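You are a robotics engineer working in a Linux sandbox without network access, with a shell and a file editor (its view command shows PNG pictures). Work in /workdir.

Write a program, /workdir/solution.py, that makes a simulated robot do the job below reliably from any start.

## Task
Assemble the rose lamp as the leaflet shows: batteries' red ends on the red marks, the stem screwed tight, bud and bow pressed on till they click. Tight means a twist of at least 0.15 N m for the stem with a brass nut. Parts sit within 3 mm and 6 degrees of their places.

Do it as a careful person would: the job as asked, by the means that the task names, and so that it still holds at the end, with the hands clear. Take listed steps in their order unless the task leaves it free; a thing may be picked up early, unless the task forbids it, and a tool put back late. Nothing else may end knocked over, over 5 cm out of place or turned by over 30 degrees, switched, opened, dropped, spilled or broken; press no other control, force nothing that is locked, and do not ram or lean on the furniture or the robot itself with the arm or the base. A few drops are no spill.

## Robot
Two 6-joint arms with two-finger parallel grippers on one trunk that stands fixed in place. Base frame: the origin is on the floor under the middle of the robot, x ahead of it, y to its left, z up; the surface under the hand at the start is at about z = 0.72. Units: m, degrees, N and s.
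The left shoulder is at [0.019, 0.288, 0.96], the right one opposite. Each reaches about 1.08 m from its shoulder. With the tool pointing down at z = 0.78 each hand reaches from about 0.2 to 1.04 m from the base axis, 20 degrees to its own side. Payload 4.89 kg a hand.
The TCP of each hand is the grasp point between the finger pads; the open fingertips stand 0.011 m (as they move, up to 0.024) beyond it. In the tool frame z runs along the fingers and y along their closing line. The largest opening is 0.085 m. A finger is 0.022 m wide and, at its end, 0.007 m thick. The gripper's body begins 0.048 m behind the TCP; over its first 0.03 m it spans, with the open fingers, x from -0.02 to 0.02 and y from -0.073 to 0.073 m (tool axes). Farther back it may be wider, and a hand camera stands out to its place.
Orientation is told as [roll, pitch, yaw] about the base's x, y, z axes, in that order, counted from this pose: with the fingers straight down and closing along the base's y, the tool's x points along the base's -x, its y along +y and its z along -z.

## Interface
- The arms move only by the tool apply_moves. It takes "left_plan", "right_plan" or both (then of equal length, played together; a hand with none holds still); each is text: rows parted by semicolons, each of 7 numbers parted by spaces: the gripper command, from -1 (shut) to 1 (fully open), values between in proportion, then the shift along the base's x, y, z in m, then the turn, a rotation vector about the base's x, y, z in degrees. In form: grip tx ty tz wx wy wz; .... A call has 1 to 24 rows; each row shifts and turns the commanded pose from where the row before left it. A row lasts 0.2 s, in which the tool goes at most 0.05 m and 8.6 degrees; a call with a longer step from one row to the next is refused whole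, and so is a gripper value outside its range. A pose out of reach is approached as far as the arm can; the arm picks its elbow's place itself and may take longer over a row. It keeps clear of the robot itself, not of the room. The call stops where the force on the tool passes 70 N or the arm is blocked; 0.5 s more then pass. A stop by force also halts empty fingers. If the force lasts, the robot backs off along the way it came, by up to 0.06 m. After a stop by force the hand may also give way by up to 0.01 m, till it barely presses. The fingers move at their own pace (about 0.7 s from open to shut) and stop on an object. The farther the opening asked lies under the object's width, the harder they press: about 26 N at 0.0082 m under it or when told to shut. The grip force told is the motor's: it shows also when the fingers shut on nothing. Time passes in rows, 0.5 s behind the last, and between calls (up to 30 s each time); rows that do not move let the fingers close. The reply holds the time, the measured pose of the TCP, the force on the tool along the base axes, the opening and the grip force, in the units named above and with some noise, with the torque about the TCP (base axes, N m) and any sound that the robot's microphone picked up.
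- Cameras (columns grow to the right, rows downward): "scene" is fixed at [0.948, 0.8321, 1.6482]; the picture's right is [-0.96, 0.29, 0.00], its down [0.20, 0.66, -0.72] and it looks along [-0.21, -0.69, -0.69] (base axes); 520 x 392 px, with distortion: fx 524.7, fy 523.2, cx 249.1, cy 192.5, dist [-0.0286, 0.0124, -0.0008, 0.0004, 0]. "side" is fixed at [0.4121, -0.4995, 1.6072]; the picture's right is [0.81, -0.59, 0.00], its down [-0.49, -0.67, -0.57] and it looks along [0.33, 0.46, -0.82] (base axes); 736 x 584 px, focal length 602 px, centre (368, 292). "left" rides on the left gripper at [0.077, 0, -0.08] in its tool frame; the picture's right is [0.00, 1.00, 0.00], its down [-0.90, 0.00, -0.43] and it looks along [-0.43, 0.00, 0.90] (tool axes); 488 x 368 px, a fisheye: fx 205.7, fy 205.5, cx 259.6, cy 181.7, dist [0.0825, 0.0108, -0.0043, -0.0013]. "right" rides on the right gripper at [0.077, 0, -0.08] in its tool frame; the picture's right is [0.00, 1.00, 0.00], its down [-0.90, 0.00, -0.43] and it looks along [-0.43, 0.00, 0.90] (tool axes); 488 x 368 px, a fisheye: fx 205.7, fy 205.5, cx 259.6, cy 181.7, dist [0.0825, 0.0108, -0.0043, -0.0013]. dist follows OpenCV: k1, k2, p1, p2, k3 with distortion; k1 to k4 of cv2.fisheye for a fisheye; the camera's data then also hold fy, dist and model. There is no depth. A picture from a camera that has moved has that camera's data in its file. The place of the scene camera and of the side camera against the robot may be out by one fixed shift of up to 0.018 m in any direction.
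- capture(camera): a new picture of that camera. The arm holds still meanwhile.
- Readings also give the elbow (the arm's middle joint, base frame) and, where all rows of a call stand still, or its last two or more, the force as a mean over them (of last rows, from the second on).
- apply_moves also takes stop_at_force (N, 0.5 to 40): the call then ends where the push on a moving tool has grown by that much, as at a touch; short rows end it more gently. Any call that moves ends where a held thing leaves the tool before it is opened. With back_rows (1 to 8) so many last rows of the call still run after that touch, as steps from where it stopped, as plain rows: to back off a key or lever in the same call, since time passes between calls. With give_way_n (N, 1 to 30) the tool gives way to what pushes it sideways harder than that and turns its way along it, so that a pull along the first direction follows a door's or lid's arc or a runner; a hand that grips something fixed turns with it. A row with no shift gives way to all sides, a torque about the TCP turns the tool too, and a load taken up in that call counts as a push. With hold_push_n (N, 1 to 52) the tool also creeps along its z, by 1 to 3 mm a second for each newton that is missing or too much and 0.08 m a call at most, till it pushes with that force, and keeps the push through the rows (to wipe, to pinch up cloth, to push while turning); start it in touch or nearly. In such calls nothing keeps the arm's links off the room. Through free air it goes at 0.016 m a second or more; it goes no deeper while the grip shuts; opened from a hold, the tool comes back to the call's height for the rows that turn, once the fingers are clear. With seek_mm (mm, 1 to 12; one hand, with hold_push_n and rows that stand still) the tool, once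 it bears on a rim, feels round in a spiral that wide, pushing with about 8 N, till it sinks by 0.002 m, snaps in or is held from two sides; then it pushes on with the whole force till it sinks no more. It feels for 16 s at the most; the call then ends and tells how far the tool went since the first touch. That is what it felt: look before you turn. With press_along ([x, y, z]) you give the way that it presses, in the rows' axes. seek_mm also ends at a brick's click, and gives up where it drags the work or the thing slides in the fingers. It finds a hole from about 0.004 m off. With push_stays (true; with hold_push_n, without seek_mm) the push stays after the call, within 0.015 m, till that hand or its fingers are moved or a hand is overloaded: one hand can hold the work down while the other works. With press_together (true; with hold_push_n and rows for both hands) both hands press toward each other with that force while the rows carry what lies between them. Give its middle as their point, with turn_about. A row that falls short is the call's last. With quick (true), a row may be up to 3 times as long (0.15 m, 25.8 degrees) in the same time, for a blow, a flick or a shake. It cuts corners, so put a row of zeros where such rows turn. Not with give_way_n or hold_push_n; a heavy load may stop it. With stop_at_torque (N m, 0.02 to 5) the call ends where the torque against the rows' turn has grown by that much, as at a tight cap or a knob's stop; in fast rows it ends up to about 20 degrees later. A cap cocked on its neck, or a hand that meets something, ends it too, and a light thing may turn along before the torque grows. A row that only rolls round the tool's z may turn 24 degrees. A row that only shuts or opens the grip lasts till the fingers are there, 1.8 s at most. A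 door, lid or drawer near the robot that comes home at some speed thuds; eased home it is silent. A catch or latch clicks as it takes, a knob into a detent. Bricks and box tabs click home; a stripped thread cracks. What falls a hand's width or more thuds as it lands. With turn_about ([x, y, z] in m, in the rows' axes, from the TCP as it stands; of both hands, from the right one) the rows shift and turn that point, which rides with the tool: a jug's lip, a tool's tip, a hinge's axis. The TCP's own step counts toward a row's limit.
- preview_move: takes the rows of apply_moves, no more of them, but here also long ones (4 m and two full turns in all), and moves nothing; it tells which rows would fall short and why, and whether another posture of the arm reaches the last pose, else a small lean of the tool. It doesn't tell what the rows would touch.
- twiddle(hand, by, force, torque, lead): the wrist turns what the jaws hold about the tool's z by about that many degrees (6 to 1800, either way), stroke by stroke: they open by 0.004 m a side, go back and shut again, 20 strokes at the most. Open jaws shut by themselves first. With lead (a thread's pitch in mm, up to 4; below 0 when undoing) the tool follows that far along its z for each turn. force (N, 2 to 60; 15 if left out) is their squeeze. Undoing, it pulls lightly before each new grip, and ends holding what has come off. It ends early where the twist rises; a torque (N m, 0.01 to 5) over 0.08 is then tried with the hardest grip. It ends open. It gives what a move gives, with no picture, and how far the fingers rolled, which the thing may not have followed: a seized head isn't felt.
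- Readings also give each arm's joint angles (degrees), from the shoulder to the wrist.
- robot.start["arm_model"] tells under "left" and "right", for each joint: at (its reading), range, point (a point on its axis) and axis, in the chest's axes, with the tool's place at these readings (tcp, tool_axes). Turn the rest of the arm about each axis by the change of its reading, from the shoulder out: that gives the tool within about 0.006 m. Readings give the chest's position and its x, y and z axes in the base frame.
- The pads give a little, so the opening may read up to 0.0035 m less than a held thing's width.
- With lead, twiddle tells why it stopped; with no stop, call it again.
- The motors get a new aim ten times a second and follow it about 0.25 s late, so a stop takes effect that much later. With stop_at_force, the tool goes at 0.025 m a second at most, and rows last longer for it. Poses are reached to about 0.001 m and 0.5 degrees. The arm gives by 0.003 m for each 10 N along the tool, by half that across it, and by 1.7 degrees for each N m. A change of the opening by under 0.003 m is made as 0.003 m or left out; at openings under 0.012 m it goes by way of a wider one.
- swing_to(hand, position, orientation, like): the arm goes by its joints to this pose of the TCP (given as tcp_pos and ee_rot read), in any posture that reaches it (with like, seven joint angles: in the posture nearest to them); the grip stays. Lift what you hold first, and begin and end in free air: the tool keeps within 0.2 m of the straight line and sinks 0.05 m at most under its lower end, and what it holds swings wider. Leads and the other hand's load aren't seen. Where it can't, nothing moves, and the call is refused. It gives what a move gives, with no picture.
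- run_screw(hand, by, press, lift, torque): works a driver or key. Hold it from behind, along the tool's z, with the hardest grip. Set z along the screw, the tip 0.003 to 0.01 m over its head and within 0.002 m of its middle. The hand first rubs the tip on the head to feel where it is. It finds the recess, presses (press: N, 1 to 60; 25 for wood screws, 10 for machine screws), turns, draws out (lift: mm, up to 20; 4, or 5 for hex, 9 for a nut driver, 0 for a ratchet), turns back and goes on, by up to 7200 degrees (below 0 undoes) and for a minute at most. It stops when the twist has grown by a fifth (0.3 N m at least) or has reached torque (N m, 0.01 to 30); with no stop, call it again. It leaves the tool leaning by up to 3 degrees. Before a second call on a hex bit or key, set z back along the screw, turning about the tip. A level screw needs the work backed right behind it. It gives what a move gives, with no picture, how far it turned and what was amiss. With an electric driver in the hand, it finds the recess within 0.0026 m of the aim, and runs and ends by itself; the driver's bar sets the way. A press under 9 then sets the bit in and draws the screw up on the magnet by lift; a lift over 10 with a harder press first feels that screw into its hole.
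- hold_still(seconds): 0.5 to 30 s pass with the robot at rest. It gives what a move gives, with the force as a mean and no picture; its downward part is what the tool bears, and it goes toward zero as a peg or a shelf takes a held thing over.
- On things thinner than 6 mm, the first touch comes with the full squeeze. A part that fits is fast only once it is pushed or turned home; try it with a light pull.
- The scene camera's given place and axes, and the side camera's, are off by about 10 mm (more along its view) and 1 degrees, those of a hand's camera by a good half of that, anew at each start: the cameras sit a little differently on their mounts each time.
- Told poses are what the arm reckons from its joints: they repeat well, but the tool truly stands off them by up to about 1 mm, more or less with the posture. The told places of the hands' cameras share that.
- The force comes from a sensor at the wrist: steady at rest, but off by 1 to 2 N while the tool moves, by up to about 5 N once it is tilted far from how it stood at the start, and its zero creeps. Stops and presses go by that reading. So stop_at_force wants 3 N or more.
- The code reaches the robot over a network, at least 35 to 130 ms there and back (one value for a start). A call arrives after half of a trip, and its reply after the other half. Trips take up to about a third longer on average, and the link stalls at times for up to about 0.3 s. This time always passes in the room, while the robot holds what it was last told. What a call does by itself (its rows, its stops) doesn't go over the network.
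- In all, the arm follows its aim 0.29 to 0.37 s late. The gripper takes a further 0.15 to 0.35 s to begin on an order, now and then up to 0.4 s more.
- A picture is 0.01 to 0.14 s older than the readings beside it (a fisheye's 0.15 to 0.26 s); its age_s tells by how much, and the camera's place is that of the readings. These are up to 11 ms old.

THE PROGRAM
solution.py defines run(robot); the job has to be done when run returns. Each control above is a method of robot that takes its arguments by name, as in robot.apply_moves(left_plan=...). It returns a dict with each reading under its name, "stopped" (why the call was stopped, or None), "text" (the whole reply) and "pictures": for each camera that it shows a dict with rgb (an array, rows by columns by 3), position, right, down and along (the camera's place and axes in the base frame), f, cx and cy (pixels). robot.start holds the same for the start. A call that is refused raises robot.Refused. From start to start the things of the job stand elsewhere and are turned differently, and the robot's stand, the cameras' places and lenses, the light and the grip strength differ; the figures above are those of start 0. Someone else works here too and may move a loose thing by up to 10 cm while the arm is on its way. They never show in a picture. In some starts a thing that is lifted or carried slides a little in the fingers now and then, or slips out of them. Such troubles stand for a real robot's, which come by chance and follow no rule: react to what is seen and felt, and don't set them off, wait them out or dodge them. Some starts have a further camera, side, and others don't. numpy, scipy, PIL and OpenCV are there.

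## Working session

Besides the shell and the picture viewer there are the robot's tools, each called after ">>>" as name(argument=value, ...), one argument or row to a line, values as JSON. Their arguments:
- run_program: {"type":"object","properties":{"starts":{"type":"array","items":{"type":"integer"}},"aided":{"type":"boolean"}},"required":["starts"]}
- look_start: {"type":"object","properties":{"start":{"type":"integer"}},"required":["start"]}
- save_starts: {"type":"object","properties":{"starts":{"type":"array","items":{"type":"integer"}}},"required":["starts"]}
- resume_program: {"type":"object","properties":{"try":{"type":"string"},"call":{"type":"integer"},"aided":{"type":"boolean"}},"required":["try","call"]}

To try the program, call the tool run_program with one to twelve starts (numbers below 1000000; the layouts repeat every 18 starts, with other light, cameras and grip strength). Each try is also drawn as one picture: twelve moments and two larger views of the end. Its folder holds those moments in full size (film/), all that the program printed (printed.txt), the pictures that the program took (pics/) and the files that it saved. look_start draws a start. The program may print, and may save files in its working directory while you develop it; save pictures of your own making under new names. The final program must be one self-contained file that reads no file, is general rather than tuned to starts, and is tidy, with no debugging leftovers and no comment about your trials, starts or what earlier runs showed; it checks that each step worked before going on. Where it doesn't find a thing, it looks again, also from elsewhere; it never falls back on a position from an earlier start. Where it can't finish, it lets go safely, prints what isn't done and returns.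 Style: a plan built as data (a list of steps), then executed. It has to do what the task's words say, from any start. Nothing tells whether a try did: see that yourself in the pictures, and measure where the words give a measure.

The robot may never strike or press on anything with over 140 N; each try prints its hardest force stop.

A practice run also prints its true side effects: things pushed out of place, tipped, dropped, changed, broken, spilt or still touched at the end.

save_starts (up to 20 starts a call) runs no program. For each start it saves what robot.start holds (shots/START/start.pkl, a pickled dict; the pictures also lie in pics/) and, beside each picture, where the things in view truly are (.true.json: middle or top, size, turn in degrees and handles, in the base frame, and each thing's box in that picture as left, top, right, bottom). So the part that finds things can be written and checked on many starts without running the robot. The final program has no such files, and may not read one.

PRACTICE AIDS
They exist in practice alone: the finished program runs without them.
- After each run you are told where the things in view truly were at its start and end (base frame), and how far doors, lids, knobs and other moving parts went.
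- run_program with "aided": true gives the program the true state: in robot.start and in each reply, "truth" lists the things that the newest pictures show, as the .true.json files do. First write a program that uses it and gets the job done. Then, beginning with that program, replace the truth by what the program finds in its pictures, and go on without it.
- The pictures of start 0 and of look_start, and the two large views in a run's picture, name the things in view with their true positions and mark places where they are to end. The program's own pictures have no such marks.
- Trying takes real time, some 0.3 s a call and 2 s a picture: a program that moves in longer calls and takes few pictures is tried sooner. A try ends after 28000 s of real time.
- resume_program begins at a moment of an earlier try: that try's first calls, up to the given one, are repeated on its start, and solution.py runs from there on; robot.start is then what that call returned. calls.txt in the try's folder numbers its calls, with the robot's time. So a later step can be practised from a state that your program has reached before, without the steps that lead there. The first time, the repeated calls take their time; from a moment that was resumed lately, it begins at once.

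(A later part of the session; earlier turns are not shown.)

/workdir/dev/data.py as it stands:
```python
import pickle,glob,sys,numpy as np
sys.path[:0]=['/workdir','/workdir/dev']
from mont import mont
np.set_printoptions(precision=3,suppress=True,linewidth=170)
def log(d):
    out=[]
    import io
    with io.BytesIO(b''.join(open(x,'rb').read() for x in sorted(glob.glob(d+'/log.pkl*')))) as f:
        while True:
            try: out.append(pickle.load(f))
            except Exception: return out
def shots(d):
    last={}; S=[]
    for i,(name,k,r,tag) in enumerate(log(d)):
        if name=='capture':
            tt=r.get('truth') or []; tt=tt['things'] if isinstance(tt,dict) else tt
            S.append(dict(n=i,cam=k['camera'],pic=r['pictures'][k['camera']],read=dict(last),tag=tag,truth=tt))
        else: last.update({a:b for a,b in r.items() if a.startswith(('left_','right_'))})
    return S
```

```bash
cd /workdir && cat src/40_table* src/50_arm*
```

```text
# ---------------------------------------------------------------- what stands on the table

def widened(heights, radius):
    size = 2 * round(radius / GRID) + 1
    return cv2.dilate(np.float32(heights), cv2.getStructuringElement(cv2.MORPH_ELLIPSE, (size, size)))


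def footprint(points):
    """The grid's cells under the convex hull of the points."""
    mask = np.zeros(GROUND.shape[:2], np.uint8)
    return cv2.fillConvexPoly(mask, cv2.convexHull(cells(points)[:, ::-1]), 1) > 0


def opened(mask):
    """The mask without specks."""
    return cv2.morphologyEx(np.uint8(mask), cv2.MORPH_OPEN, np.ones((3, 3)))


def patches(mask, least_area):
    """The connected patches of a mask, the largest first."""
    labels = cv2.connectedComponents(opened(mask))[1]
    areas = np.bincount(labels.ravel()) * GRID ** 2
    return [labels == i for i in np.argsort(-areas) if i and areas[i] > least_area]


def leaflet_heights(sheet):
    """A leaflet leans back from the front edge of the patch that it hides on the table."""
    depth = GRID * np.cumsum(np.cumsum(sheet, axis=0) > 0, axis=0)
    width = depth[-1] > np.median(depth[-1][sheet.any(0)]) - 0.03
    return np.minimum(2.8 * depth, 0.28) * width


class Table:
    """Where the parts are, and how high everything else stands."""

    def __init__(self):
        self.places, self.lamp, self.tried_spots = {}, [BASE], []
        self.fixtures = np.full(GROUND.shape[:2], TABLE + 0.2)
        self.top = np.zeros(GROUND.shape[:2], bool)

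    @property
    def stack(self):
        """The parts on the lamp's axis, from the top down."""
        parts = [part for part, pose in self.places.items() if level_gap(pose, self.places[BASE]) < 0.008]
        return sorted(parts, key=lambda part: -part.focus(self.places[part])[2])

    @property
    def summit(self):
        """The highest point on the lamp's axis."""
        top = max(part.levels(self.places[part]).max() for part in self.stack)
        return np.array([*self.places[BASE][:2, 3], top])

    def chart(self, views):
        """Maps the bare table top, and the boards, leaflets and other things on it."""
        def seen(colour, height=0.0):
            return overhead(views, colour, GROUND + UP * (TABLE + height))

        if not (bare := patches(seen("table") > 0.5, 0.01)):
            raise Setback("the table is not in sight")
        top = footprint(GROUND[np.any(bare, axis=0)])
        heights, table = np.zeros(top.shape), seen("table", 0.008)
        for board in patches(top & (seen("wood", 0.008) - table > 0.55), 0.0006):
            box = cv2.minAreaRect(np.float32(GROUND[board][:, :2]))
            # A narrow board is a holder with pins along its edges.
            heights[footprint(cv2.boxPoints(box))] = 0.01 if min(box[1]) > 0.04 else 0.016
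        heights[cv2.blur(table, (5, 5)) > 0.75] = 0
        solid = widened(~top, 0.02) + widened(self.part_heights(), 0.012) == 0
        rest = solid & (table < 0.35)
        for block in patches(rest & ((heights == 0) | (seen("brown", 0.014) > 0.4)), 0.0005):
            heights[block] = 0.02
        heights[widened(rest & (seen("white", 0.03) > 0.4), 0.006) > 0] = 0.05
        for low, high in itertools.pairwise((0.012, 0.035, 0.065, 0.1, 0.14, 0.185)):
            solid &= seen("wood", low) < 0.4
            heights = np.maximum(heights, high * opened(solid))
        paper = np.uint8(top & (seen("white") - seen("green") > 0.5))
        for sheet in patches(cv2.morphologyEx(paper, cv2.MORPH_CLOSE, np.ones((7, 7))), 0.008)[::-1]:
            slope = leaflet_heights(footprint(GROUND[sheet]))
            heights = np.where(widened(footprint(GROUND[sheet]), 0.015) + slope > 0, slope, heights)
            heights[:, ~top.any(0)] = slope.max(1, keepdims=True)
        self.fixtures, self.top = TABLE + heights, top

    def heights(self, without):
        return np.maximum(self.fixtures, self.part_heights(without))

    def part_heights(self, without=()):
        heights = np.zeros(GROUND.shape[:2])
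        for part, pose in self.places.items():
            for block in () if part in without else part.blocks:
                points = moved(pose, block)
                np.maximum(heights, points[:, 2].max(), heights, where=footprint(points))
        return heights

    def is_print(self, part, pose):
        """Whether a supposed battery is only the picture of one on the base's floor."""
        return (part in BATTERIES and level_gap(pose, self.places.get(BASE, frame())) < 0.05
                and pose[2, 3] < TABLE + 0.005)

    def search(self, views, part, allowed, raised=0.0):
        """Notes where the pictures show the part, and tells whether they do. A part that was
        overlooked before and charted as a fixture is struck from the chart."""
        for other, pose in self.places.items():
            if other not in (part, BASE, DOME):
                allowed = allowed & ~around(other.middle(pose), 0.012)
        pose = find(views, part, allowed, raised, lambda pose: not self.is_print(part, pose))
        if pose is None:
            return False
        under, foot = footprint(moved(pose, part.points)), part.levels(pose).min()
        if np.median(self.fixtures[under]) > foot + 0.017:
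            self.fixtures[widened(under, 0.009) > 0] = max(foot, TABLE)
        seeing = best_views(views, part.focus(pose))
        if (self.heights([part])[under] == TABLE).mean() > 0.7 and foot < TABLE + 0.011:
            pose = fit(seeing, part.pieces, part.grounded(pose), SLIDING, (4, 3, 3))
        self.note(part, right_way_up(seeing[:3], pose) if part is BOW else pose)
        return True

    def recheck(self, views, point):
        """Looks again for loose things near the point that are no longer where they were."""
        for part, pose in list(self.places.items()):
            seeing = best_views(views, part.focus(pose))
            if (part not in self.lamp[1:] and level_gap(pose, frame(point)) < 0.2
                    and len(seeing) > 1 and agreement(seeing, part.pieces, pose) < 0.2):
                self.search(views, part, around(pose[:3, 3], 0.15))

    def shows(self, view, part, least):
        """Whether the picture shows the part where it is thought to be."""
        pose = fit([view], part.pieces, self.places[part], SLIDING, (6, 4, 3))
        return gap(pose, self.places[part]) < 0.005 and agreement([view], part.pieces, pose) > least

    def is_bare(self, view, point):
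        """Whether the picture shows nothing new on the table round the point."""
        bare = around(point, 0.06) & (widened(self.heights(()) + ~self.top, 0.018) < TABLE + MM)
        pixels = view.project(np.vstack([point, GROUND[bare] + UP * TABLE]))[None]
        strange = pick(view.clear, pixels) * (pick(view.like("wood or shade"), pixels) < 0.3)
        return strange.sum() * GRID ** 2 < 0.0003

    def track(self, view):
        """Follows the lamp by the uppermost landmark that shows well; tells whether one does."""
        for part in self.stack:
            known = self.places[part]
            if part in (BOW, DOME, COVER, BASE):
                pose = fit([view], part.pieces, known, SLIDING, (8, 5, 3, 3))
                if agreement([view], part.pieces, pose) > 0.4:
                    self.note(BASE, shifted(self.places[BASE], (pose - known)[:3, 3]))
                    return True
            view.hide([points for _, points in part.pieces], known)
        return False

    def note(self, part, pose):
        """Records a part's place. All that is on the base goes along with it."""
        if part is BASE and BASE in self.places:
            base = self.places[BASE]
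            for other, place in self.places.items():
                if level_gap(place, base) < 0.045:
                    self.places[other] = shifted(place, (pose - base)[:3, 3])
        self.places[part] = pose

    def neighbours(self, part):
        """The loose parts that stand close to this one for their height, the closest first."""
        middle, gaps = part.middle(self.places[part]), {}
        for other, pose in self.places.items():
            if other not in (part, *self.lamp):
                away = moved(pose, other.points) - middle
                gaps[other] = (np.hypot(*away[:, :2].T) - away[:, 2] / 2).min()
        return [other for other in sorted(gaps, key=gaps.get) if gaps[other] < 0.045]

    def free_spots(self, part, start, bringer, taker):
        """Places where one arm can set the part down in easy reach of another, the best first."""
        heights = self.heights([part])
        free, airy, inland = (GRID * cv2.distanceTransform(np.uint8(mask), cv2.DIST_L2, 5) for mask in
                              (self.top & (heights == TABLE), heights < TABLE + 0.09, self.top))
        costs = (np.linalg.norm((GROUND - start)[..., :2], axis=-1) - 10 * np.minimum(free, 0.055)
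                 - 3 * np.minimum(airy, 0.14) - 4 * np.minimum(inland, 0.1)
                 - 0.5 * around(bringer.shoulder, 0.9)
                 + sum(0.3 * around(spot, 0.05) for spot in self.tried_spots))
        costs[(free < part.points[:, 0].max() + 0.006) | ~around(taker.shoulder, 0.86)] = np.inf
        spots = []
        while len(spots) < 16 and np.isfinite(costs.min()):
            spots.append(GROUND[np.unravel_index(costs.argmin(), costs.shape)])
            costs[around(spots[-1], 0.04)] = np.inf
        if not spots:
            raise Setback(f"the table has no free spot for the {part.name}")
        return spots


class Clearance:
    """Judges tool poses against what stands on the table."""

    def __init__(self, table, without=()):
        self.maps = {0: table.heights(without)}
        self.dome = None if DOME in table.lamp else table.places.get(DOME)

    def headroom(self, points, margin):
        if margin not in self.maps:
            self.maps[margin] = widened(self.maps[0], margin)
        below = self.maps[margin][tuple(np.moveaxis(cells(points), -1, 0))]
        return (points[..., 2] - below).min(-1)

    def usable(self, side, poses):
        posture = Posture(side, poses)
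        return posture.reachable & (self.headroom(posture.joints, 0.066) > 0.066)

    def clears(self, arm, poses):
        """Whether the hand and what it holds touch nothing in any of the poses."""
        return all(self.headroom(moved(pose, arm.points), 0.006) > 0.003 for pose in poses)

    def airy(self, arm, poses):
        """Whether the arm may pass briskly through each pose with what it holds.

        The tall dome may have been moved since it was seen, so an empty hand gives it a wide berth.
        """
        airy = self.usable(arm.side, poses)
        points, floor = moved(poses[airy], arm.points), 0.055
        if self.dome is not None and not arm.load:
            near = np.linalg.norm(points[..., :2] - self.dome[:2, 3], axis=-1) < 0.15
            floor = np.where(near, DOME.height, floor)
        airy[airy] = (self.headroom(points, 0.018) > 0.012) & (points[..., 2] > TABLE + floor).all(1)
        return airy

    def costs(self, side, poses, width, slack, rise):
        """How tight each pose is (inf if too tight) for a hand that comes down from `rise`
        above and whose fingers work between `width` and `slack` more."""
        usable = self.usable(side, poses) & Posture(side, shifted(poses, UP * rise)).reachable
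        costs = np.where(usable, 0.3 * (Posture(side, poses).roll / 180) ** 2, np.inf)
        fingers, body = hand_points(width + slack)
        fingers = np.vstack([fingers, hand_points(width)[0]])
        fingers, body = moved(poses[usable], fingers), moved(poses[usable], body)
        for margin, price in (0.015, 0.2), (0.006, 0.4), (0.003, 2.5), (0, 8):
            depth = np.maximum(0.001 - self.headroom(fingers, margin),
                               0.006 - self.headroom(body, 2 * margin + 0.006))
            costs[usable] += price * np.clip(depth / 0.003, 0, 1)
        blocked = ((depth > 0.012) | (self.headroom(body, 0.003) < 0.002)
                   | (fingers[..., 2].min(1) < TABLE))
        costs[usable] += np.where(blocked, np.inf, 0)
        return costs

    def easiest(self, arm, poses, extra, width, slack, rise):
        """The least costly pose, or None."""
        costs = self.costs(arm.side, poses, width, slack, rise) + arm.effort(poses) + extra
        return poses[costs.argmin()] if np.isfinite(costs).any() else None


# ---------------------------------------------------------------- the arms

@dataclass
class Load:
    part: Part
    hold: np.ndarray        # the part's pose in the tool frame
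    seen: np.ndarray        # the same as the hand's camera showed it after the grip
    lean: float             # the tilt at which it can be set down
    width: float            # the opening at which it is held

    @property
    def points(self):
        return moved(self.hold, self.part.points)


class Arm:
    def __init__(self, robot, side, table):
        self.robot, self.side, self.table, self.readings = robot, side, table, robot.start
        self.shoulder = SHOULDER * MIRROR[side]
        self.grip, self.calibration = FULL_OPENING, UNCALIBRATED
        self.load, self.sounds = None, []

    def read(self, name):
        return np.array(self.readings[f"{self.side}_{name}"])

    @property
    def pose(self):
        axes = Rotation.from_euler("xyz", self.read("ee_rot"), degrees=True).as_matrix()
        return frame(self.read("tcp_pos"), axes @ DOWN)

    @property
    def opening(self):
        return float(self.read("opening"))

    @property
    def points(self):
        """Points on the hand and on what it holds, in the tool frame."""
        return np.vstack([*hand_points(self.opening), *([self.load.points] if self.load else [])])

    def call(self, control, **arguments):
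        """Works a control of the robot and tells why it stopped early, if it did."""
        try:
            self.readings = control(**arguments)
        except self.robot.Refused as refusal:
            raise Setback(f"the robot refused a move: {refusal}") from refusal
        self.sounds += re.findall(r"\w+", str(self.readings.get("heard") or ""))
        stopped = self.readings["stopped"]
        if self.load and ("left the tool" in str(stopped) or self.opening < 0.6 * self.load.width):
            raise Setback(self.after_slip())
        return stopped

    def after_slip(self):
        """Lets the fingers shut on whatever is left between them; tells what has happened."""
        self.readings, load = self.robot.hold_still(seconds=2), self.load
        if self.opening < 0.002:
            self.release(0.004)
            return f"the {load.part.name} slipped out of the fingers"
        # A part that has turned may stand farther out of the fingers.
        load.width, load.hold = self.opening, shifted(load.hold, UP * 0.008)
        return f"the {load.part.name} has turned in the fingers"

    def play(self, rows, **options):
        command = 2 * self.grip / FULL_OPENING - 1
        lines = [" ".join(f"{value:.6f}" for value in (command, *row)) for row in rows]
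        for first in range(0, len(lines), 24):
            plan = {f"{self.side}_plan": "; ".join(lines[first:first + 24])}
            if stopped := self.call(self.robot.apply_moves, **plan, **options):
                return stopped
        return None

    def rows(self, poses, pace):
        rows = []
        for start, end in itertools.pairwise([self.pose, *poses]):
            step = np.r_[(end - start)[:3, 3], turn_between(start, end)]
            count = int(max(gap(start, end) / pace, np.linalg.norm(step[3:]) / 8.4)) + 1
            rows += [step / count] * count
        return rows

    def follow(self, poses, pace=0.025):
        if stopped := self.play(self.rows([*poses, poses[-1]], pace)):
            raise Setback(f"the {self.side} arm was stopped: {stopped}")

    def settle(self, pose, pace=0.015):
        """Goes straight to a pose nearby and corrects what it missed it by."""
        for _ in range(3):
            if gap(self.pose, pose) > 0.0002 or abs(turn_between(self.pose, pose)).max() > 0.25:
                self.follow([pose], pace)

    def feel(self, pose, pace=0.001, force=4):
        """Creeps toward a pose; tells whether a touch ended the move."""
        return bool(self.play(self.rows([pose], pace), stop_at_force=force))

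    def rise(self, height):
        goal = within_reach(self.side, shifted(self.pose, UP * height))
        for _ in range(2):
            if gap(self.pose, goal) > 0.001:
                self.follow([goal], 0.012)

    def open_to(self, opening):
        self.grip = min(opening, FULL_OPENING)
        self.play(np.zeros((1, 6)))

    def closes_on(self, width, play=0.0015):
        """Shuts the fingers; opens them again unless they hold something of about this width."""
        before = self.grip
        self.open_to(0)
        if not (holds := 0.97 * width - 0.0037 < self.opening < 1.06 * width + play):
            self.open_to(before)
        return holds

    def unload(self):
        load, self.load = self.load, None
        self.table.note(load.part, self.pose @ load.hold)
        return load.part

    def release(self, slack):
        """Lets go. A gripper may leave out a small change, so it is asked till it has opened."""
        width = max(self.opening, self.unload().grip.width * MM)
        for extra in np.arange(0, 0.01, 0.0007):
            self.open_to(width + slack + extra)
            if self.opening > width + 0.002:
                return
        raise Setback("the fingers do not open")

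    def look(self):
        self.call(self.robot.hold_still, seconds=0.5)
        picture = self.robot.capture(camera=self.side)["pictures"][self.side]
        return View(picture, self.pose, self.opening, self.calibration)

    def past_load(self, view):
        """The same picture without what the hand holds."""
        view = view.anew(self.calibration)
        if self.load:
            view.hide(self.load.part.blocks, view.tool @ self.load.hold)
        return view

    def effort(self, poses):
        """A cost for how far the wrist must roll to each pose."""
        return abs(Posture(self.side, poses).roll - Posture(self.side, self.pose).roll) / 400

    def twist(self, centre, samples):
        """The torque on the hand about the upright through a point, from now on."""
        twists = []
        for _ in range(samples):
            if twists:
                self.call(self.robot.hold_still, seconds=0.5)
            lever = np.cross(self.read("tcp_pos") - centre, self.read("ft_force"))
            twists.append((self.read("moment") + lever)[2])
        return np.mean(twists)
```

```bash
cd /workdir && cat dev/lab.py dev/trace.py; cat dev/e29.py; ls runs/052_start3; W=170 ./tl 052_start3 "TOPPLED" | head -60
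```

```text
from data import *
import glob as _g, time, os
for _f in sorted(_g.glob('/workdir/src/*.py')): exec(compile(open(_f).read(),_f,'exec'))
DIRS=sorted(glob.glob('runs/029_*')+glob.glob('runs/030_*'))
def tool_of(r,h): return frame(r[h+'_tcp_pos'],Rotation.from_euler('xyz',r[h+'_ee_rot'],degrees=True).as_matrix()@DOWN)
def cals(S,M): return {c:Calibration(M[c],np.median([mkview(s).wood for s in S if s['cam']==c][:7],0)) for c in M}
def mkview(s,corr=UNCALIBRATED):
    v=View(s['pic'],tool_of(s['read'],s['cam']),s['read'][s['cam']+'_opening'],corr); v.s=s; return v
def views_of(d):
    C=pickle.load(open('dev/cal2.pkl','rb')); S=shots(d); c=cals([s for s in S if s['tag']=='survey'],{h:C[d,h] for h in MIRROR}); return [mkview(s,c[s['cam']]) for s in S]
def overlay(v,pieces,P,size=260,reach=3):
    px=v.project(moved(P,np.vstack([p for _,p in pieces]))); c=(px.min(0)+px.max(0))/2; r=np.ptp(px,axis=0).max()*0.6+2; k=size/2/r
    im=cv2.warpAffine(v.rgb,np.array([[k,0,size/2-k*c[0]],[0,k,size/2-k*c[1]]]),(size,size),flags=cv2.INTER_CUBIC)
    tr=traced(v,pieces,P,reach)
    if tr:
        for p,f in zip(tr[1],tr[4]): cv2.circle(im,tuple(((p-c)*k+size/2).round().astype(int)),1,(0,255,255) if f else (0,0,255),-1)
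    return im
class Fake:
    Refused=KeyError
    def __init__(s,start): s.start=start
def shop_of(d,k):
    st=pickle.load(open(f'{d}/state{k}.pkl','rb')); L=log(d); r=[x[2] for x in L[:st['n']+1] if x[0]!='capture'][-1]
    shop=Workshop(Fake(r)); T=shop.table; N={p.name:p for p in KIT}
    T.places={N[n]:v for n,v in st['places'].items()}; T.lamp=[N[n] for n in st['lamp']]; T.fixtures=st['fixtures'].astype(float).round(5); T.top=st.get('top')
    for a,c in zip(shop.arms,st['corr']): a.calibration=Calibration(c,UNCALIBRATED.wood)
    return shop
def hmap(T): return cv2.applyColorMap((np.sqrt((T.heights(())-TABLE).clip(0)/0.3)*255).astype(np.uint8),cv2.COLORMAP_TURBO)[::-1,::-1,::-1]
def run_views(d):
    c=dict(zip(('left','right'),pickle.load(open(sorted(glob.glob(d+'/state*.pkl'))[0],'rb'))['corr'])); S=shots(d); c=cals(S[:14],c); return [mkview(s,c[s['cam']]) for s in S]

import pickle as _pickle, time as _time, traceback as _tb
np.set_printoptions(precision=4,suppress=True,linewidth=200)
_TN={'base':'lamp base','first battery':'battery','second battery':'battery','stem':'brass','red cup':'red petal','pink cup':'pink petal','leaf sleeve':'sleeve'}
import builtins as _b
_TF=open('trace.txt','w')
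def print(*a,**k):
    _b.print(*a,**k,file=_TF,flush=True)
    if str(a[0]).startswith(('Setback','Not done')): _b.print(*a)
class _Recorder:
    def __init__(s, robot):
        s._r = robot; s.start = robot.start; s.Refused = robot.Refused
        s.f = open('log.pkl', 'wb'); s.n = 0; s.truth = {}; s.tag = ''; s.time=0
        s._log('start', {}, robot.start)
    def _log(s, name, k, r):
        r = dict(r); s.time=r.get('time',s.time)
        if name == 'start': r['pictures'] = {}
        _pickle.dump((name, k, r, s.tag), s.f); s.f.flush()
        tt = r.get('truth') or []
        tt = tt['things'] if isinstance(tt, dict) else tt
        new = {}
        for t in tt: new.setdefault(t['name'], []).append(t)
        if name in ('start', 'capture'): s.truth.update(new)
        extra = [x[:150] for x in r['text'].split('\n') if not x.startswith(('left_', 'right_', 'chest', 'time', 'taken','strokes')) and 'joints allow' not in x and 'changed by as much' not in x and 'stops so far' not in x]
        if extra and name != 'start': print('  >>', s.n, r.get('time'), extra)
    def __getattr__(s, name):
        def call(**k):
            r = getattr(s._r, name)(**k); s.n += 1; s._log(name, k, r); return r
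        return call
def _say(*a): print('   ',_R.n,*a)
def _err(part,pose):
    c=part.middle(pose); out=f'{part.name} {c.round(4)} tilt {tilt(pose):.0f}'
    T=[t for n in _R.truth if _TN.get(part.name,part.name) in n for t in _R.truth[n]]
    if T:
        t=min(T,key=lambda t:np.linalg.norm(t['centre']-c)); out+=f' | err {((c-t["centre"])/MM).round(1)} true tilt {t["tilt"]}'
        if part in (BASE,*BATTERIES): out+=f' yaw {np.degrees(np.arctan2(pose[1,0],pose[0,0])):.1f}/{t["yaw"]}'
    return out
def _wrap(cls,name,after):
    f=getattr(cls,name)
    def g(*a,**k):
        old=_R.tag; _R.tag=old+'/'+name
        try: r=f(*a,**k)
        finally: _R.tag=old
        try: after(r,*a,**k)
        except Exception: _tb.print_exc()
        return r
    setattr(cls,name,g)
def _state(shop): return dict(places={p.name:v for p,v in shop.table.places.items()},lamp=[p.name for p in shop.table.lamp],fixtures=shop.table.fixtures.astype(np.float32),top=shop.table.top,corr=[a.calibration.mount for a in shop.arms],n=_R.n)
_wrap(Workshop,'survey',lambda r,s:_say('survey missing',[p.name for p in KIT if p not in s.table.places]))
_wrap(Workshop,'locate',lambda r,s,p:_say('locate',_err(p,s.table.places[p])))
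_wrap(Workshop,'sight',lambda r,s,a:(p:=next(p for p in s.table.stack if p in (BOW,DOME,COVER,BASE))) and _say('sight',_err(p,s.table.places[p]),'cam',((r.pose-s.table.places[p])[:3,3]).round(2),'a %.2f'%agreement([r],p.pieces,s.table.places[p]),*(['drift',((np.linalg.inv(r.tool)@fit([r],a.load.part.pieces,r.tool@a.load.seen,SLIDING,(8,5,3,3))-a.load.seen)[:3,3]/MM).round(1),'\n          held',_err(a.load.part,a.pose@a.load.hold)] if a.load else [])))
_wrap(Workshop,'choose_grasp',lambda g,s,part,st=None:g and _say('grasp',g.arm.side,'direct' if g.direct else f'relay lean {g.lean:.0f}',f'tilt {180-tilt(g.pose):.0f} open {g.opening:.3f} roll {Posture(g.arm.side,g.pose).roll:.0f} cost {Clearance(s.table,[part]).costs(g.arm.side,g.pose[None],g.width,g.opening-g.width,g.rise)[0]:.2f}'))
_wrap(Workshop,'take',lambda r,s,p,g:_say('took',g.arm.opening,'seen-hold',((g.arm.load.seen-g.arm.load.hold)[:3,3]/MM).round(1)))
_wrap(Workshop,'put_down',lambda r,s,a:_say('put',a.pose[:3,3].round(3),f'tilt {180-tilt(a.pose):.0f}'))
_wrap(Arm,'feel',lambda r,a,p,*x:_say('feel',r,((a.pose-p)[:3,3]/MM).round(1),a.read('ft_force')) if r or 'take' not in _R.tag else 0)
_wrap(Arm,'twist',lambda r,a,c,n=1:print(f'[{n}:{r:.2f}]',end=''))
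_wrap(Mount,'secure',lambda r,st,s,a:_say('secure',r,'excess %.1f'%((s.table.places[st.part]-st.home(s.table))[2,3]/MM)))
_wrap(Workshop,'carry_out',lambda r,s,st:(_pickle.dump(_state(s),open('state%d.pkl'%PLAN.index(st),'wb')),_say('== t',_R.time,'real %.0f cpu %.0f'%(_time.time()-_T0,_time.process_time()))))
_run=run
def run(robot):
    global _R,_T0
    _R=_Recorder(robot); _T0=_time.time(); _run(_R)
from lab import *
V=[View(p,t,o,Calibration(m,w)) for p,t,o,m,w in pickle.load(open('dev/dome_views.pkl','rb'))]
print(len(V)); ims=[]
for W in (V[:3],V[3:]):
    t=time.time(); P=fallen_dome(W,np.ones(GROUND.shape[:2],bool)); print(time.time()-t)
    if P is None: continue
    print(DOME.middle(P),bearing(P[:3,2])); B=best_views(W,DOME.focus(P),3); Q=fit(B,DOME.pieces,P,[0,1],(4,3)); print(DOME.middle(Q),[agreement([v],DOME.pieces,P) for v in B],[agreement([v],DOME.pieces,Q) for v in B])
    ims.append(np.hstack([overlay(v,[('dark',GLASS)]+DOME.pieces,P,400) for v in B]))
cv2.imwrite('v/a.png',np.vstack(ims)[...,::-1])
calls.txt
film
film.png
log.pkl.00
log.pkl.01
pics
printed.txt
solution.py
state0.pkl
state11.pkl
trace.txt
TOPPLED
Done: topple
Setback at 'put the dome on': the dome was not found.
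Setback at 'put the dome on': the dome was not found.
Setback at 'put the dome on': the dome was not found.
Setback at 'put the dome on': the dome was not found.
```

```bash
cd /workdir && cat src/10_geometry* src/15_hand* src/20_vision*
```

```text
"""Assembles the rose lamp.

Both hand cameras survey the table. Every part is then found by fitting its shape to the
pictures, stood up within reach of the right hand if need be, set on the lamp, pressed
home and gauged by touch. The order of work is the list PLAN at the end of this file.

Lengths are in metres (millimetres where a name or a comment says so), angles in degrees.
A pose is a 4 x 4 matrix; a part's own frame lies in the middle of its foot, z up.
"""
import itertools
import re
from contextlib import suppress
from dataclasses import dataclass
from functools import cached_property

import cv2
import numpy as np
from scipy.optimize import least_squares, minimize
from scipy.spatial.transform import Rotation

MM = 0.001
TABLE = 0.72
UP = np.array([0.0, 0.0, 1.0])
DOWN = np.diag([-1.0, 1.0, -1.0])
FULL_OPENING = 0.085


class Setback(Exception):
    """An attempt failed and may be made again."""


class NoWay(Setback):
    """The arm cannot get there; it has not moved."""


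# A picture that makes no sense can also upset the reckoning; that is a failed attempt, too.
TROUBLES = (Setback, ValueError, LookupError, cv2.error)


# ---------------------------------------------------------------- geometry

def unit(vectors):
    return vectors / (np.linalg.norm(vectors, axis=-1, keepdims=True) + 1e-12)


def turn(vector):
    return Rotation.from_rotvec(np.array(vector, float), degrees=True).as_matrix()


def turn_between(first, second):
    return Rotation.from_matrix(second[:3, :3] @ first[:3, :3].T).as_rotvec(degrees=True)


def frame(place=(0, 0, 0), axes=np.eye(3)):
    pose = np.eye(4)
    pose[:3, :3], pose[:3, 3] = axes, place
    return pose


def spun(angle):
    return frame(axes=turn(UP * angle))


def pitched(angle):
    return frame(axes=turn([0, angle, 0]))


def shifted(pose, shift):
    return frame(shift) @ pose


def moved(poses, points):
    """The points, carried along by one pose or by each of many."""
    return points @ np.swapaxes(poses[..., :3, :3], -1, -2) + poses[..., None, :3, 3]


def tilt(pose):
    return np.degrees(np.arccos(np.clip(pose[..., 2, 2], -1, 1)))


def bearing(vector):
    return np.degrees(np.arctan2(vector[1], vector[0]))


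def levelled(pose):
    """The pose with its z turned straight up or straight down, whichever is nearer."""
    axis, angle = unit(np.cross(pose[:3, 2], UP)), (tilt(pose) + 90) % 180 - 90
    return frame(pose[:3, 3], turn(axis * angle) @ pose[:3, :3])


def gap(first, second):
    return np.linalg.norm(first[:3, 3] - second[:3, 3])


def level_gap(first, second):
    return np.linalg.norm(first[:2, 3] - second[:2, 3])


def ring(radius, count):
    angles = np.linspace(0, 2 * np.pi, count, endpoint=False)
    return radius * np.c_[np.cos(angles), np.sin(angles), np.zeros(count)]


def lattice(xs, ys, zs):
    return np.stack(np.meshgrid(xs, ys, zs, indexing="ij"), -1).reshape(-1, 3).astype(float)


def spiral(step, rounds):
    """Level offsets, from the middle outward."""
    return np.vstack([ring(step * i, max(6 * i, 1)) for i in range(rounds + 1)])


SPINS = np.array([spun(angle) for angle in range(0, 360, 15)])


# ---------------------------------------------------------------- the robot's build

SHOULDER = np.array([0.06, -0.42, 0.96])
MIRROR = {"right": np.array([1.0, 1.0, 1.0]), "left": np.array([1.0, -1.0, 1.0])}
LONGEST_SPAN = 0.806
CAMERA, CAMERA_AXIS = np.array([0.077, 0, -0.08]), np.array([-0.43, 0, 0.9])


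def tip_reach(opening):
    """How far the fingertips stand beyond the TCP."""
    return np.sqrt(0.0575 ** 2 - (opening / 2 - 0.0055) ** 2) - 0.033


class Posture:
    """Where an arm's wrist joints and forearm are, for many tool poses at once."""

    def __init__(self, side, poses):
        mirror = MIRROR[side]
        x, z, tcp = (poses[..., :3, i] * mirror for i in (0, 2, 3))
        wrist = tcp - 0.242 * z
        dx, dy = np.moveaxis(wrist - SHOULDER, -1, 0)[:2]
        pan = np.arctan2(dy, dx) - np.arcsin(0.134 / np.maximum(np.hypot(dx, dy), 0.135))
        across = np.stack([-np.sin(pan), np.cos(pan), 0 * pan], -1)
        back = unit(np.cross(across, z))
        bend = wrist + 0.1 * back
        forearm = bend - 0.134 * across
        self.span = np.linalg.norm(forearm - SHOULDER, axis=-1)
        self.inward = unit((SHOULDER - forearm) * [1, 1, 0]) * mirror
        roll = np.arctan2((np.cross(back, x) * z).sum(-1), (back * x).sum(-1))
        self.roll = np.degrees(roll) * mirror[1]
        self.reachable = ((self.span > 0.25) & (self.span < LONGEST_SPAN + 0.004)
                          & (abs(self.roll) < 166) & (abs((z * across).sum(-1)) < 0.9))
        joints = [wrist, bend, (bend + forearm) / 2, forearm - 0.02 * across]
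        joints += [forearm + share * (SHOULDER - forearm) for share in (0.1, 0.2, 0.3, 0.4)]
        self.joints = np.stack(joints, -2) * mirror


def within_reach(side, pose):
    """The pose, drawn toward the shoulder as far as it must be."""
    for _ in range(3):
        posture = Posture(side, pose)
        pose = shifted(pose, posture.inward * max(posture.span - LONGEST_SPAN, 0))
    return pose


def climb(side, pose, level):
    """Poses from this one up to a level, as straight as the arm's reach allows."""
    height = max(level - pose[2, 3], 0)
    lifts = np.linspace(0, height, int(height / 0.024) + 2)[1:]
    return [pose] + [within_reach(side, shifted(pose, UP * lift)) for lift in lifts if lift]


def sweep(side, start, goal):
    """Poses from start to goal that keep the wrist's last joint inside its range."""
    first, last = Posture(side, np.array([start, goal])).roll
    lean = np.cross(start[:3, 2], goal[:3, 2])
    lean = unit(lean) * np.degrees(np.arctan2(np.linalg.norm(lean), start[:3, 2] @ goal[:3, 2]))
    count = int(max(gap(start, goal) / 0.024, (abs(last - first) + np.linalg.norm(lean)) / 7)) + 1
    poses = []
    for share in np.arange(1, count) / count:
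        place = start[:3, 3] + share * (goal[:3, 3] - start[:3, 3])
        pose = within_reach(side, frame(place, turn(lean * share) @ start[:3, :3]))
        poses.append(pose @ spun(first + share * (last - first) - Posture(side, pose).roll))
    return poses + [goal]


def hand_pieces(opening):
    """The gripper as convex blocks in the tool frame, each given by its eight corners."""
    y, tip = opening / 2 / MM, tip_reach(opening) / MM
    finger = [((-11, 11), (y, y + 7.5), tip), ((-11, 11), (y, y + 7.5), tip - 7),
              ((-11, 11), (y, y + 13), tip - 9), ((-11, 11), (y, y + 13), tip - 38),
              ((-15, 15), (y, y + 33), tip - 47), ((-20, 20), (7, 72), -68),
              ((-20, 20), (0, 72), -95)]
    body = [((-14, 14), (-20, 20), -48), ((-22, 22), (-38, 38), -80),
            ((-56, 22), (-38, 38), -82), ((-56, 38), (-38, 38), -98),
            ((-40, 40), (-40, 40), -200)]
    camera = [((63, 98), (-14, 14), -82), ((35, 98), (-14, 14), -118)]
    fingers, rest = ([np.vstack([lattice(*low), lattice(*high)]) * MM
                      for cuts in limbs for low, high in zip(cuts, cuts[1:])]
                     for limbs in ([finger], [body, camera]))
    return fingers + [block * [1, -1, 1] for block in fingers] + rest


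def dotted(block, spacing):
    """Points all over the faces of a block."""
    points = block.reshape(2, 2, 2, 3)
    for _ in range(3):
        count = int(np.linalg.norm(points[:, :, 1] - points[:, :, 0], axis=-1).max() / spacing) + 2
        points = np.linspace(points[:, :, 0], points[:, :, 1], count)
    inner = np.pad(np.ones(np.array(points.shape[:3]) - 2, bool), 1)
    return points[~inner]


def hand_points(opening):
    """Points on the fingers' ends, and on the rest of the hand."""
    ends, rest = [], []
    for block in hand_pieces(opening):
        slim = block[:, 0].max() < 0.012
        (ends if slim else rest).append(dotted(block, 0.005 if slim else 0.016))
    return np.vstack(ends), np.vstack(rest)


def dip(pitch):
    """By how many mm a pitched fingertip's corner lies below its middle."""
    return 11 * abs(np.sin(np.radians(pitch)))


def pinch(opening, height, pitch=0, bite=11):
    """A tool pose in a part's frame. The fingertips stand at the height and reach past the
    part's axis by the bite. All in mm."""
    aside = np.copysign(1, pitch) * (11 * abs(np.cos(np.radians(pitch))) - bite)
    return (shifted(pitched(pitch), np.array([aside, 0, height]) * MM)
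            @ frame(UP * tip_reach(opening * MM), DOWN))


# ---------------------------------------------------------------- pictures

# Each row bounds a colour from one side. It weighs red over green, green over blue and
# brightness (logarithms, counted from the table's own colour) and adds a constant.
COLOURS = {
    "green": [(-4, 1, 0, -1.1), (-8, 0, 0, -1.6), (0, 5, 0, 1)],
    "red": [(2.5, 0, 0, -1.3), (2, 5, 0, 1.2)],
    "reddish": [(4, 0, 0, -0.9)],
    "pink": [(2, -2.5, 0, -1.2), (4.2, 5, 0, 2.3)],
    "purple": [(-2.5, -3, 0, -1.3), (0, -4, 0, -1.7)],
    "gold": [(-3, 3, 0, -0.7), (8, 0, 0, 1.9)],
    "cream": [(-22, 11, 0.5, -0.9), (0, 8, 1, 1.6), (8, 0, 0, 2.1), (0, -8, 0, 2.4)],
    "white": [(-4, -5, 0, -1.2), (0, 0, 3, 1.8), (0, 6, 0, 2.8), (-8, 0, 0, 0)],
    "glare": [(0, 0, 8, -2.6), (-15, 0, 0, -1.4), (8, 0, 0, 2.4)],
    "dark": [(0.6, -0.6, -2, -0.9)],
    "brown": [(1.5, -4, -2, -0.9)],
    "wood": [(12, 0, 0, 0.8), (-8, 0, 0, 1.7), (0, 8, 0, 1.2), (0, -8, 0, 1.5), (0, 0, 3, 2.1)],
    "shade": [(12, 0, 0, 0.8), (-12, 0, 0, 1.2), (0, 8, 0, 1.2), (0, -8, 0, 2), (0, 0, 3, 3.5)],
    "table": [(20, 0, 0, 1), (-25, 4, 0, 1), (0, 10, 0, 1.1), (0, -10, 0, 1.5), (0, 0, 3, 1.8)],
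}
BURNT = 250


def pick(image, pixels):
    """The image's values at pixels given as rows by columns by 2."""
    return cv2.remap(image, pixels.astype(np.float32), None, cv2.INTER_LINEAR)


@dataclass(eq=False)
class Calibration:
    mount: np.ndarray       # the camera's true pose, seen from the pose that the robot tells
    wood: tuple             # the table's colour as this camera shows it
    doubts: tuple = (0.035,)    # how far from that a picture's own may lie, in turn


UNCALIBRATED = Calibration(np.eye(4), (0.2, 0.32, 5.0), (0.15, 0.1, 0.05, 0.04))


class View:
    """A picture from a hand's camera."""

    def __init__(self, picture, tool, opening, calibration):
        self.picture, self.tool, self.opening, self.calibration = picture, tool, opening, calibration
        axes = Rotation.from_matrix(np.c_[picture["right"], picture["down"], picture["along"]])
        self.pose = frame(picture["position"], axes.as_matrix()) @ calibration.mount
        self.rgb = picture["rgb"]
        self.centre = np.array([picture["cx"], picture["cy"]]) - 0.5
        self.focal = np.array([picture["f"], picture["fy"]])
        self.lens = np.r_[np.array(picture["dist"])[::-1], 1]
        self.likenesses = {}
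        self.clear = np.zeros(self.rgb.shape[:2], np.float32)
        cv2.circle(self.clear[3:-3, 3:-3], self.centre.astype(int), int(1.18 * picture["f"]), 1, -1)
        self.hide(hand_pieces(opening)[:-4], tool)

    def anew(self, calibration):
        return View(self.picture, self.tool, self.opening, calibration)

    def local(self, points):
        return (points - self.pose[:3, 3]) @ self.pose[:3, :3]

    def pixels(self, local):
        off_axis = np.hypot(local[..., :1], local[..., 1:2]) + 1e-12
        angle = np.minimum(np.arctan2(off_axis, local[..., 2:]), 1.5)
        spread = angle * np.polyval(self.lens, angle ** 2) / off_axis
        return self.centre + self.focal * local[..., :2] * spread

    def project(self, points):
        return self.pixels(self.local(points))

    def rays(self, pixels):
        """Directions of pixels in the camera's own frame."""
        flat = (pixels - self.centre) / self.focal
        angles = np.linspace(0, 1.5, 300)
        angle = np.interp(np.hypot(*flat.T), angles * np.polyval(self.lens, angles ** 2), angles)
        return np.c_[unit(flat) * np.sin(angle)[:, None], np.cos(angle)]

    def hide(self, blocks, pose):
        for block in blocks:
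            corners = self.project(moved(pose, block)).astype(np.int32)
            hull = cv2.convexHull(corners)
            cv2.fillConvexPoly(self.clear, hull, 0)
            cv2.polylines(self.clear, [hull], True, 0, 6)

    @cached_property
    def logs(self):
        logs = np.log(self.rgb + np.float32(6))
        return np.dstack([-np.diff(logs), logs[..., 1]])

    @cached_property
    def wood(self):
        """The table's own colour in this picture."""
        red, wood = self.rgb[::3, ::3, 0], self.calibration.wood
        lit = cv2.blur(self.logs, (3, 3))[::3, ::3][(red > 64) & (red < BURNT)]
        for radius in self.calibration.doubts:
            near = lit[np.hypot(*(lit - wood)[:, :2].T) < radius]
            wood = np.median(near, axis=0) if len(near) > 50 else wood
        return wood

    @cached_property
    def tones(self):
        """Colours counted from the table's. Burnt-out wood gets its red back; what is burnt
        out and paler than wood counts as very bright."""
        red, green, bright = np.moveaxis(self.logs - self.wood, -1, 0)
        burnt, blue = self.rgb >= BURNT, bright - green
        wooden = (abs(green) < 0.08) & (burnt[..., 0] | (abs(red) < 0.04))
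        pale = blue > np.percentile(np.r_[blue[wooden], 0], 75) + 0.15
        red[burnt[..., 0] & ~pale & (red < 0)] = 0
        bright[burnt[..., 1] & pale] += 0.3
        return np.dstack([red, green, bright, np.ones(red.shape)]).astype(np.float32)

    def like(self, colour):
        """How much each pixel has this colour (or one of several), from 0 to 1."""
        if colour not in self.likenesses:
            margins = [(self.tones @ np.float32(COLOURS[name]).T).min(-1)
                       for name in colour.split(" or ")]
            self.likenesses[colour] = np.clip(0.5 + np.max(margins, axis=0), 0, 1)
        return self.likenesses[colour]

    def edges(self, inner, pixels, normals, reach):
        """How far along each normal the map `inner` steps down, and whether it does."""
        steps = np.arange(-reach - 1.5, reach + 1.51, 0.25)
        lines = pixels[:, None] + steps[:, None] * normals[:, None]
        level, rgb, steps = pick(inner, lines), np.float32(pick(self.rgb, lines)), steps[6:-6]
        fall = np.clip(level[:, :-12] - level[:, 12:] - 0.2, 0, 0.4)
        strength = fall * np.linalg.norm(rgb[:, 9:-3] - rgb[:, 3:-9], axis=-1)
        best = steps[np.argmax(strength / (1 + (steps / reach) ** 2), axis=1)]
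        weights = strength ** 2 * (abs(steps - best[:, None]) < 1.6) + 1e-9
        found = (weights.max(1) > 10) & (abs(best) < reach - 0.4)
        return weights @ steps / weights.sum(1), found


def nudge(values):
    """The pose that three shifts (mm) and three turns stand for."""
    return frame(values[:3] * MM, turn(values[3:6]))


def crossing(view, points, tangents):
    """Pixels of points on a line, and the line's normals in the picture."""
    pixels = view.project(points)
    return pixels, unit(view.project(points + 1e-4 * unit(tangents)) - pixels)[:, ::-1] * [1, -1]


def shared_features(views):
    """For spots that show in two pictures: the pictures' numbers and the two rays."""
    sift = cv2.SIFT_create(contrastThreshold=0.02, enable_precise_upscale=True)
    rays, looks, pairs = [], [], []
    for view in views:
        mask = cv2.erode(view.clear, np.ones((31, 31))).astype(np.uint8)
        spots, look = sift.detectAndCompute(view.rgb, mask)
        small = [spot.size < 9 for spot in spots]
        rays.append(view.rays(cv2.KeyPoint_convert(spots))[small])
        looks.append(look[small])
    for i, j in itertools.combinations(range(len(views)), 2):
        for best, second in cv2.BFMatcher().knnMatch(looks[i], looks[j], 2):
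            if best.distance < 0.72 * second.distance and gap(views[i].pose, views[j].pose) > 0.03:
                pairs.append((i, j, rays[i][best.queryIdx], rays[j][best.trainIdx]))
    return [np.array(column) for column in zip(*pairs)]


def pad_edges(view, mount, reach):
    """Points on the finger pads' outline (camera frame), where they show, and the normals."""
    y, tip = view.opening / 2 / MM, tip_reach(view.opening) / MM
    lines = np.array([[(-11, y, tip - 33), (-11, y, tip - 6)], [(-6, y, tip), (6, y, tip)],
                      [(9.2, y + 2, tip - 1.8), (9.2, y + 5.5, tip - 1.8)]]) * MM
    lines = moved(view.tool, np.vstack([lines, lines[:, ::-1] * [1, -1, 1]]))
    points = np.linspace(lines[:, 0], lines[:, 1], 8).reshape(-1, 3)
    tangents = np.tile(lines[:, 1] - lines[:, 0], (8, 1))
    pixels, normals = crossing(view.anew(Calibration(mount, view.wood)), points, tangents)
    offsets, found = view.edges(view.like("dark"), pixels, normals, reach)
    return view.local(points)[found], (pixels + offsets[:, None] * normals)[found], normals[found]


def calibrate(views):
    """How the camera truly sits on its mount, from the room's parallax and the finger pads."""
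    first, second, rays, other_rays = shared_features(views)
    told = np.array([view.pose for view in views])

    def parallax_errors(values):
        poses = told @ nudge(values)
        one = np.einsum("nij,nj->ni", poses[first, :3, :3], rays)
        other = np.einsum("nij,nj->ni", poses[second, :3, :3], other_rays)
        planes = np.cross(poses[second, :3, 3] - poses[first, :3, 3], [one, other])
        return views[0].focal[0] * (planes[0] * other).sum(1) / np.sqrt((planes ** 2).sum((0, 2)))

    def errors(values, kept, pads):
        local, pixels, normals = pads
        misses = views[0].pixels(moved(np.linalg.inv(nudge(values)), local)) - pixels
        swelling = values[6] * normals[:, 0] ** 2 + 0.2
        return np.r_[parallax_errors(values)[kept], (misses * normals).sum(1) + swelling]

    values = np.zeros(7)
    for reach in (24, 10, 5, 3, 3):
        pads = zip(*(pad_edges(view, nudge(values), reach) for view in views if view.opening > 0.08))
        given = abs(parallax_errors(values)) < reach / 2, [np.vstack(column) for column in pads]
        values = least_squares(errors, values, args=given, loss="cauchy", f_scale=reach / 12).x
    return Calibration(nudge(values), np.median([view.wood for view in views], axis=0))
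```

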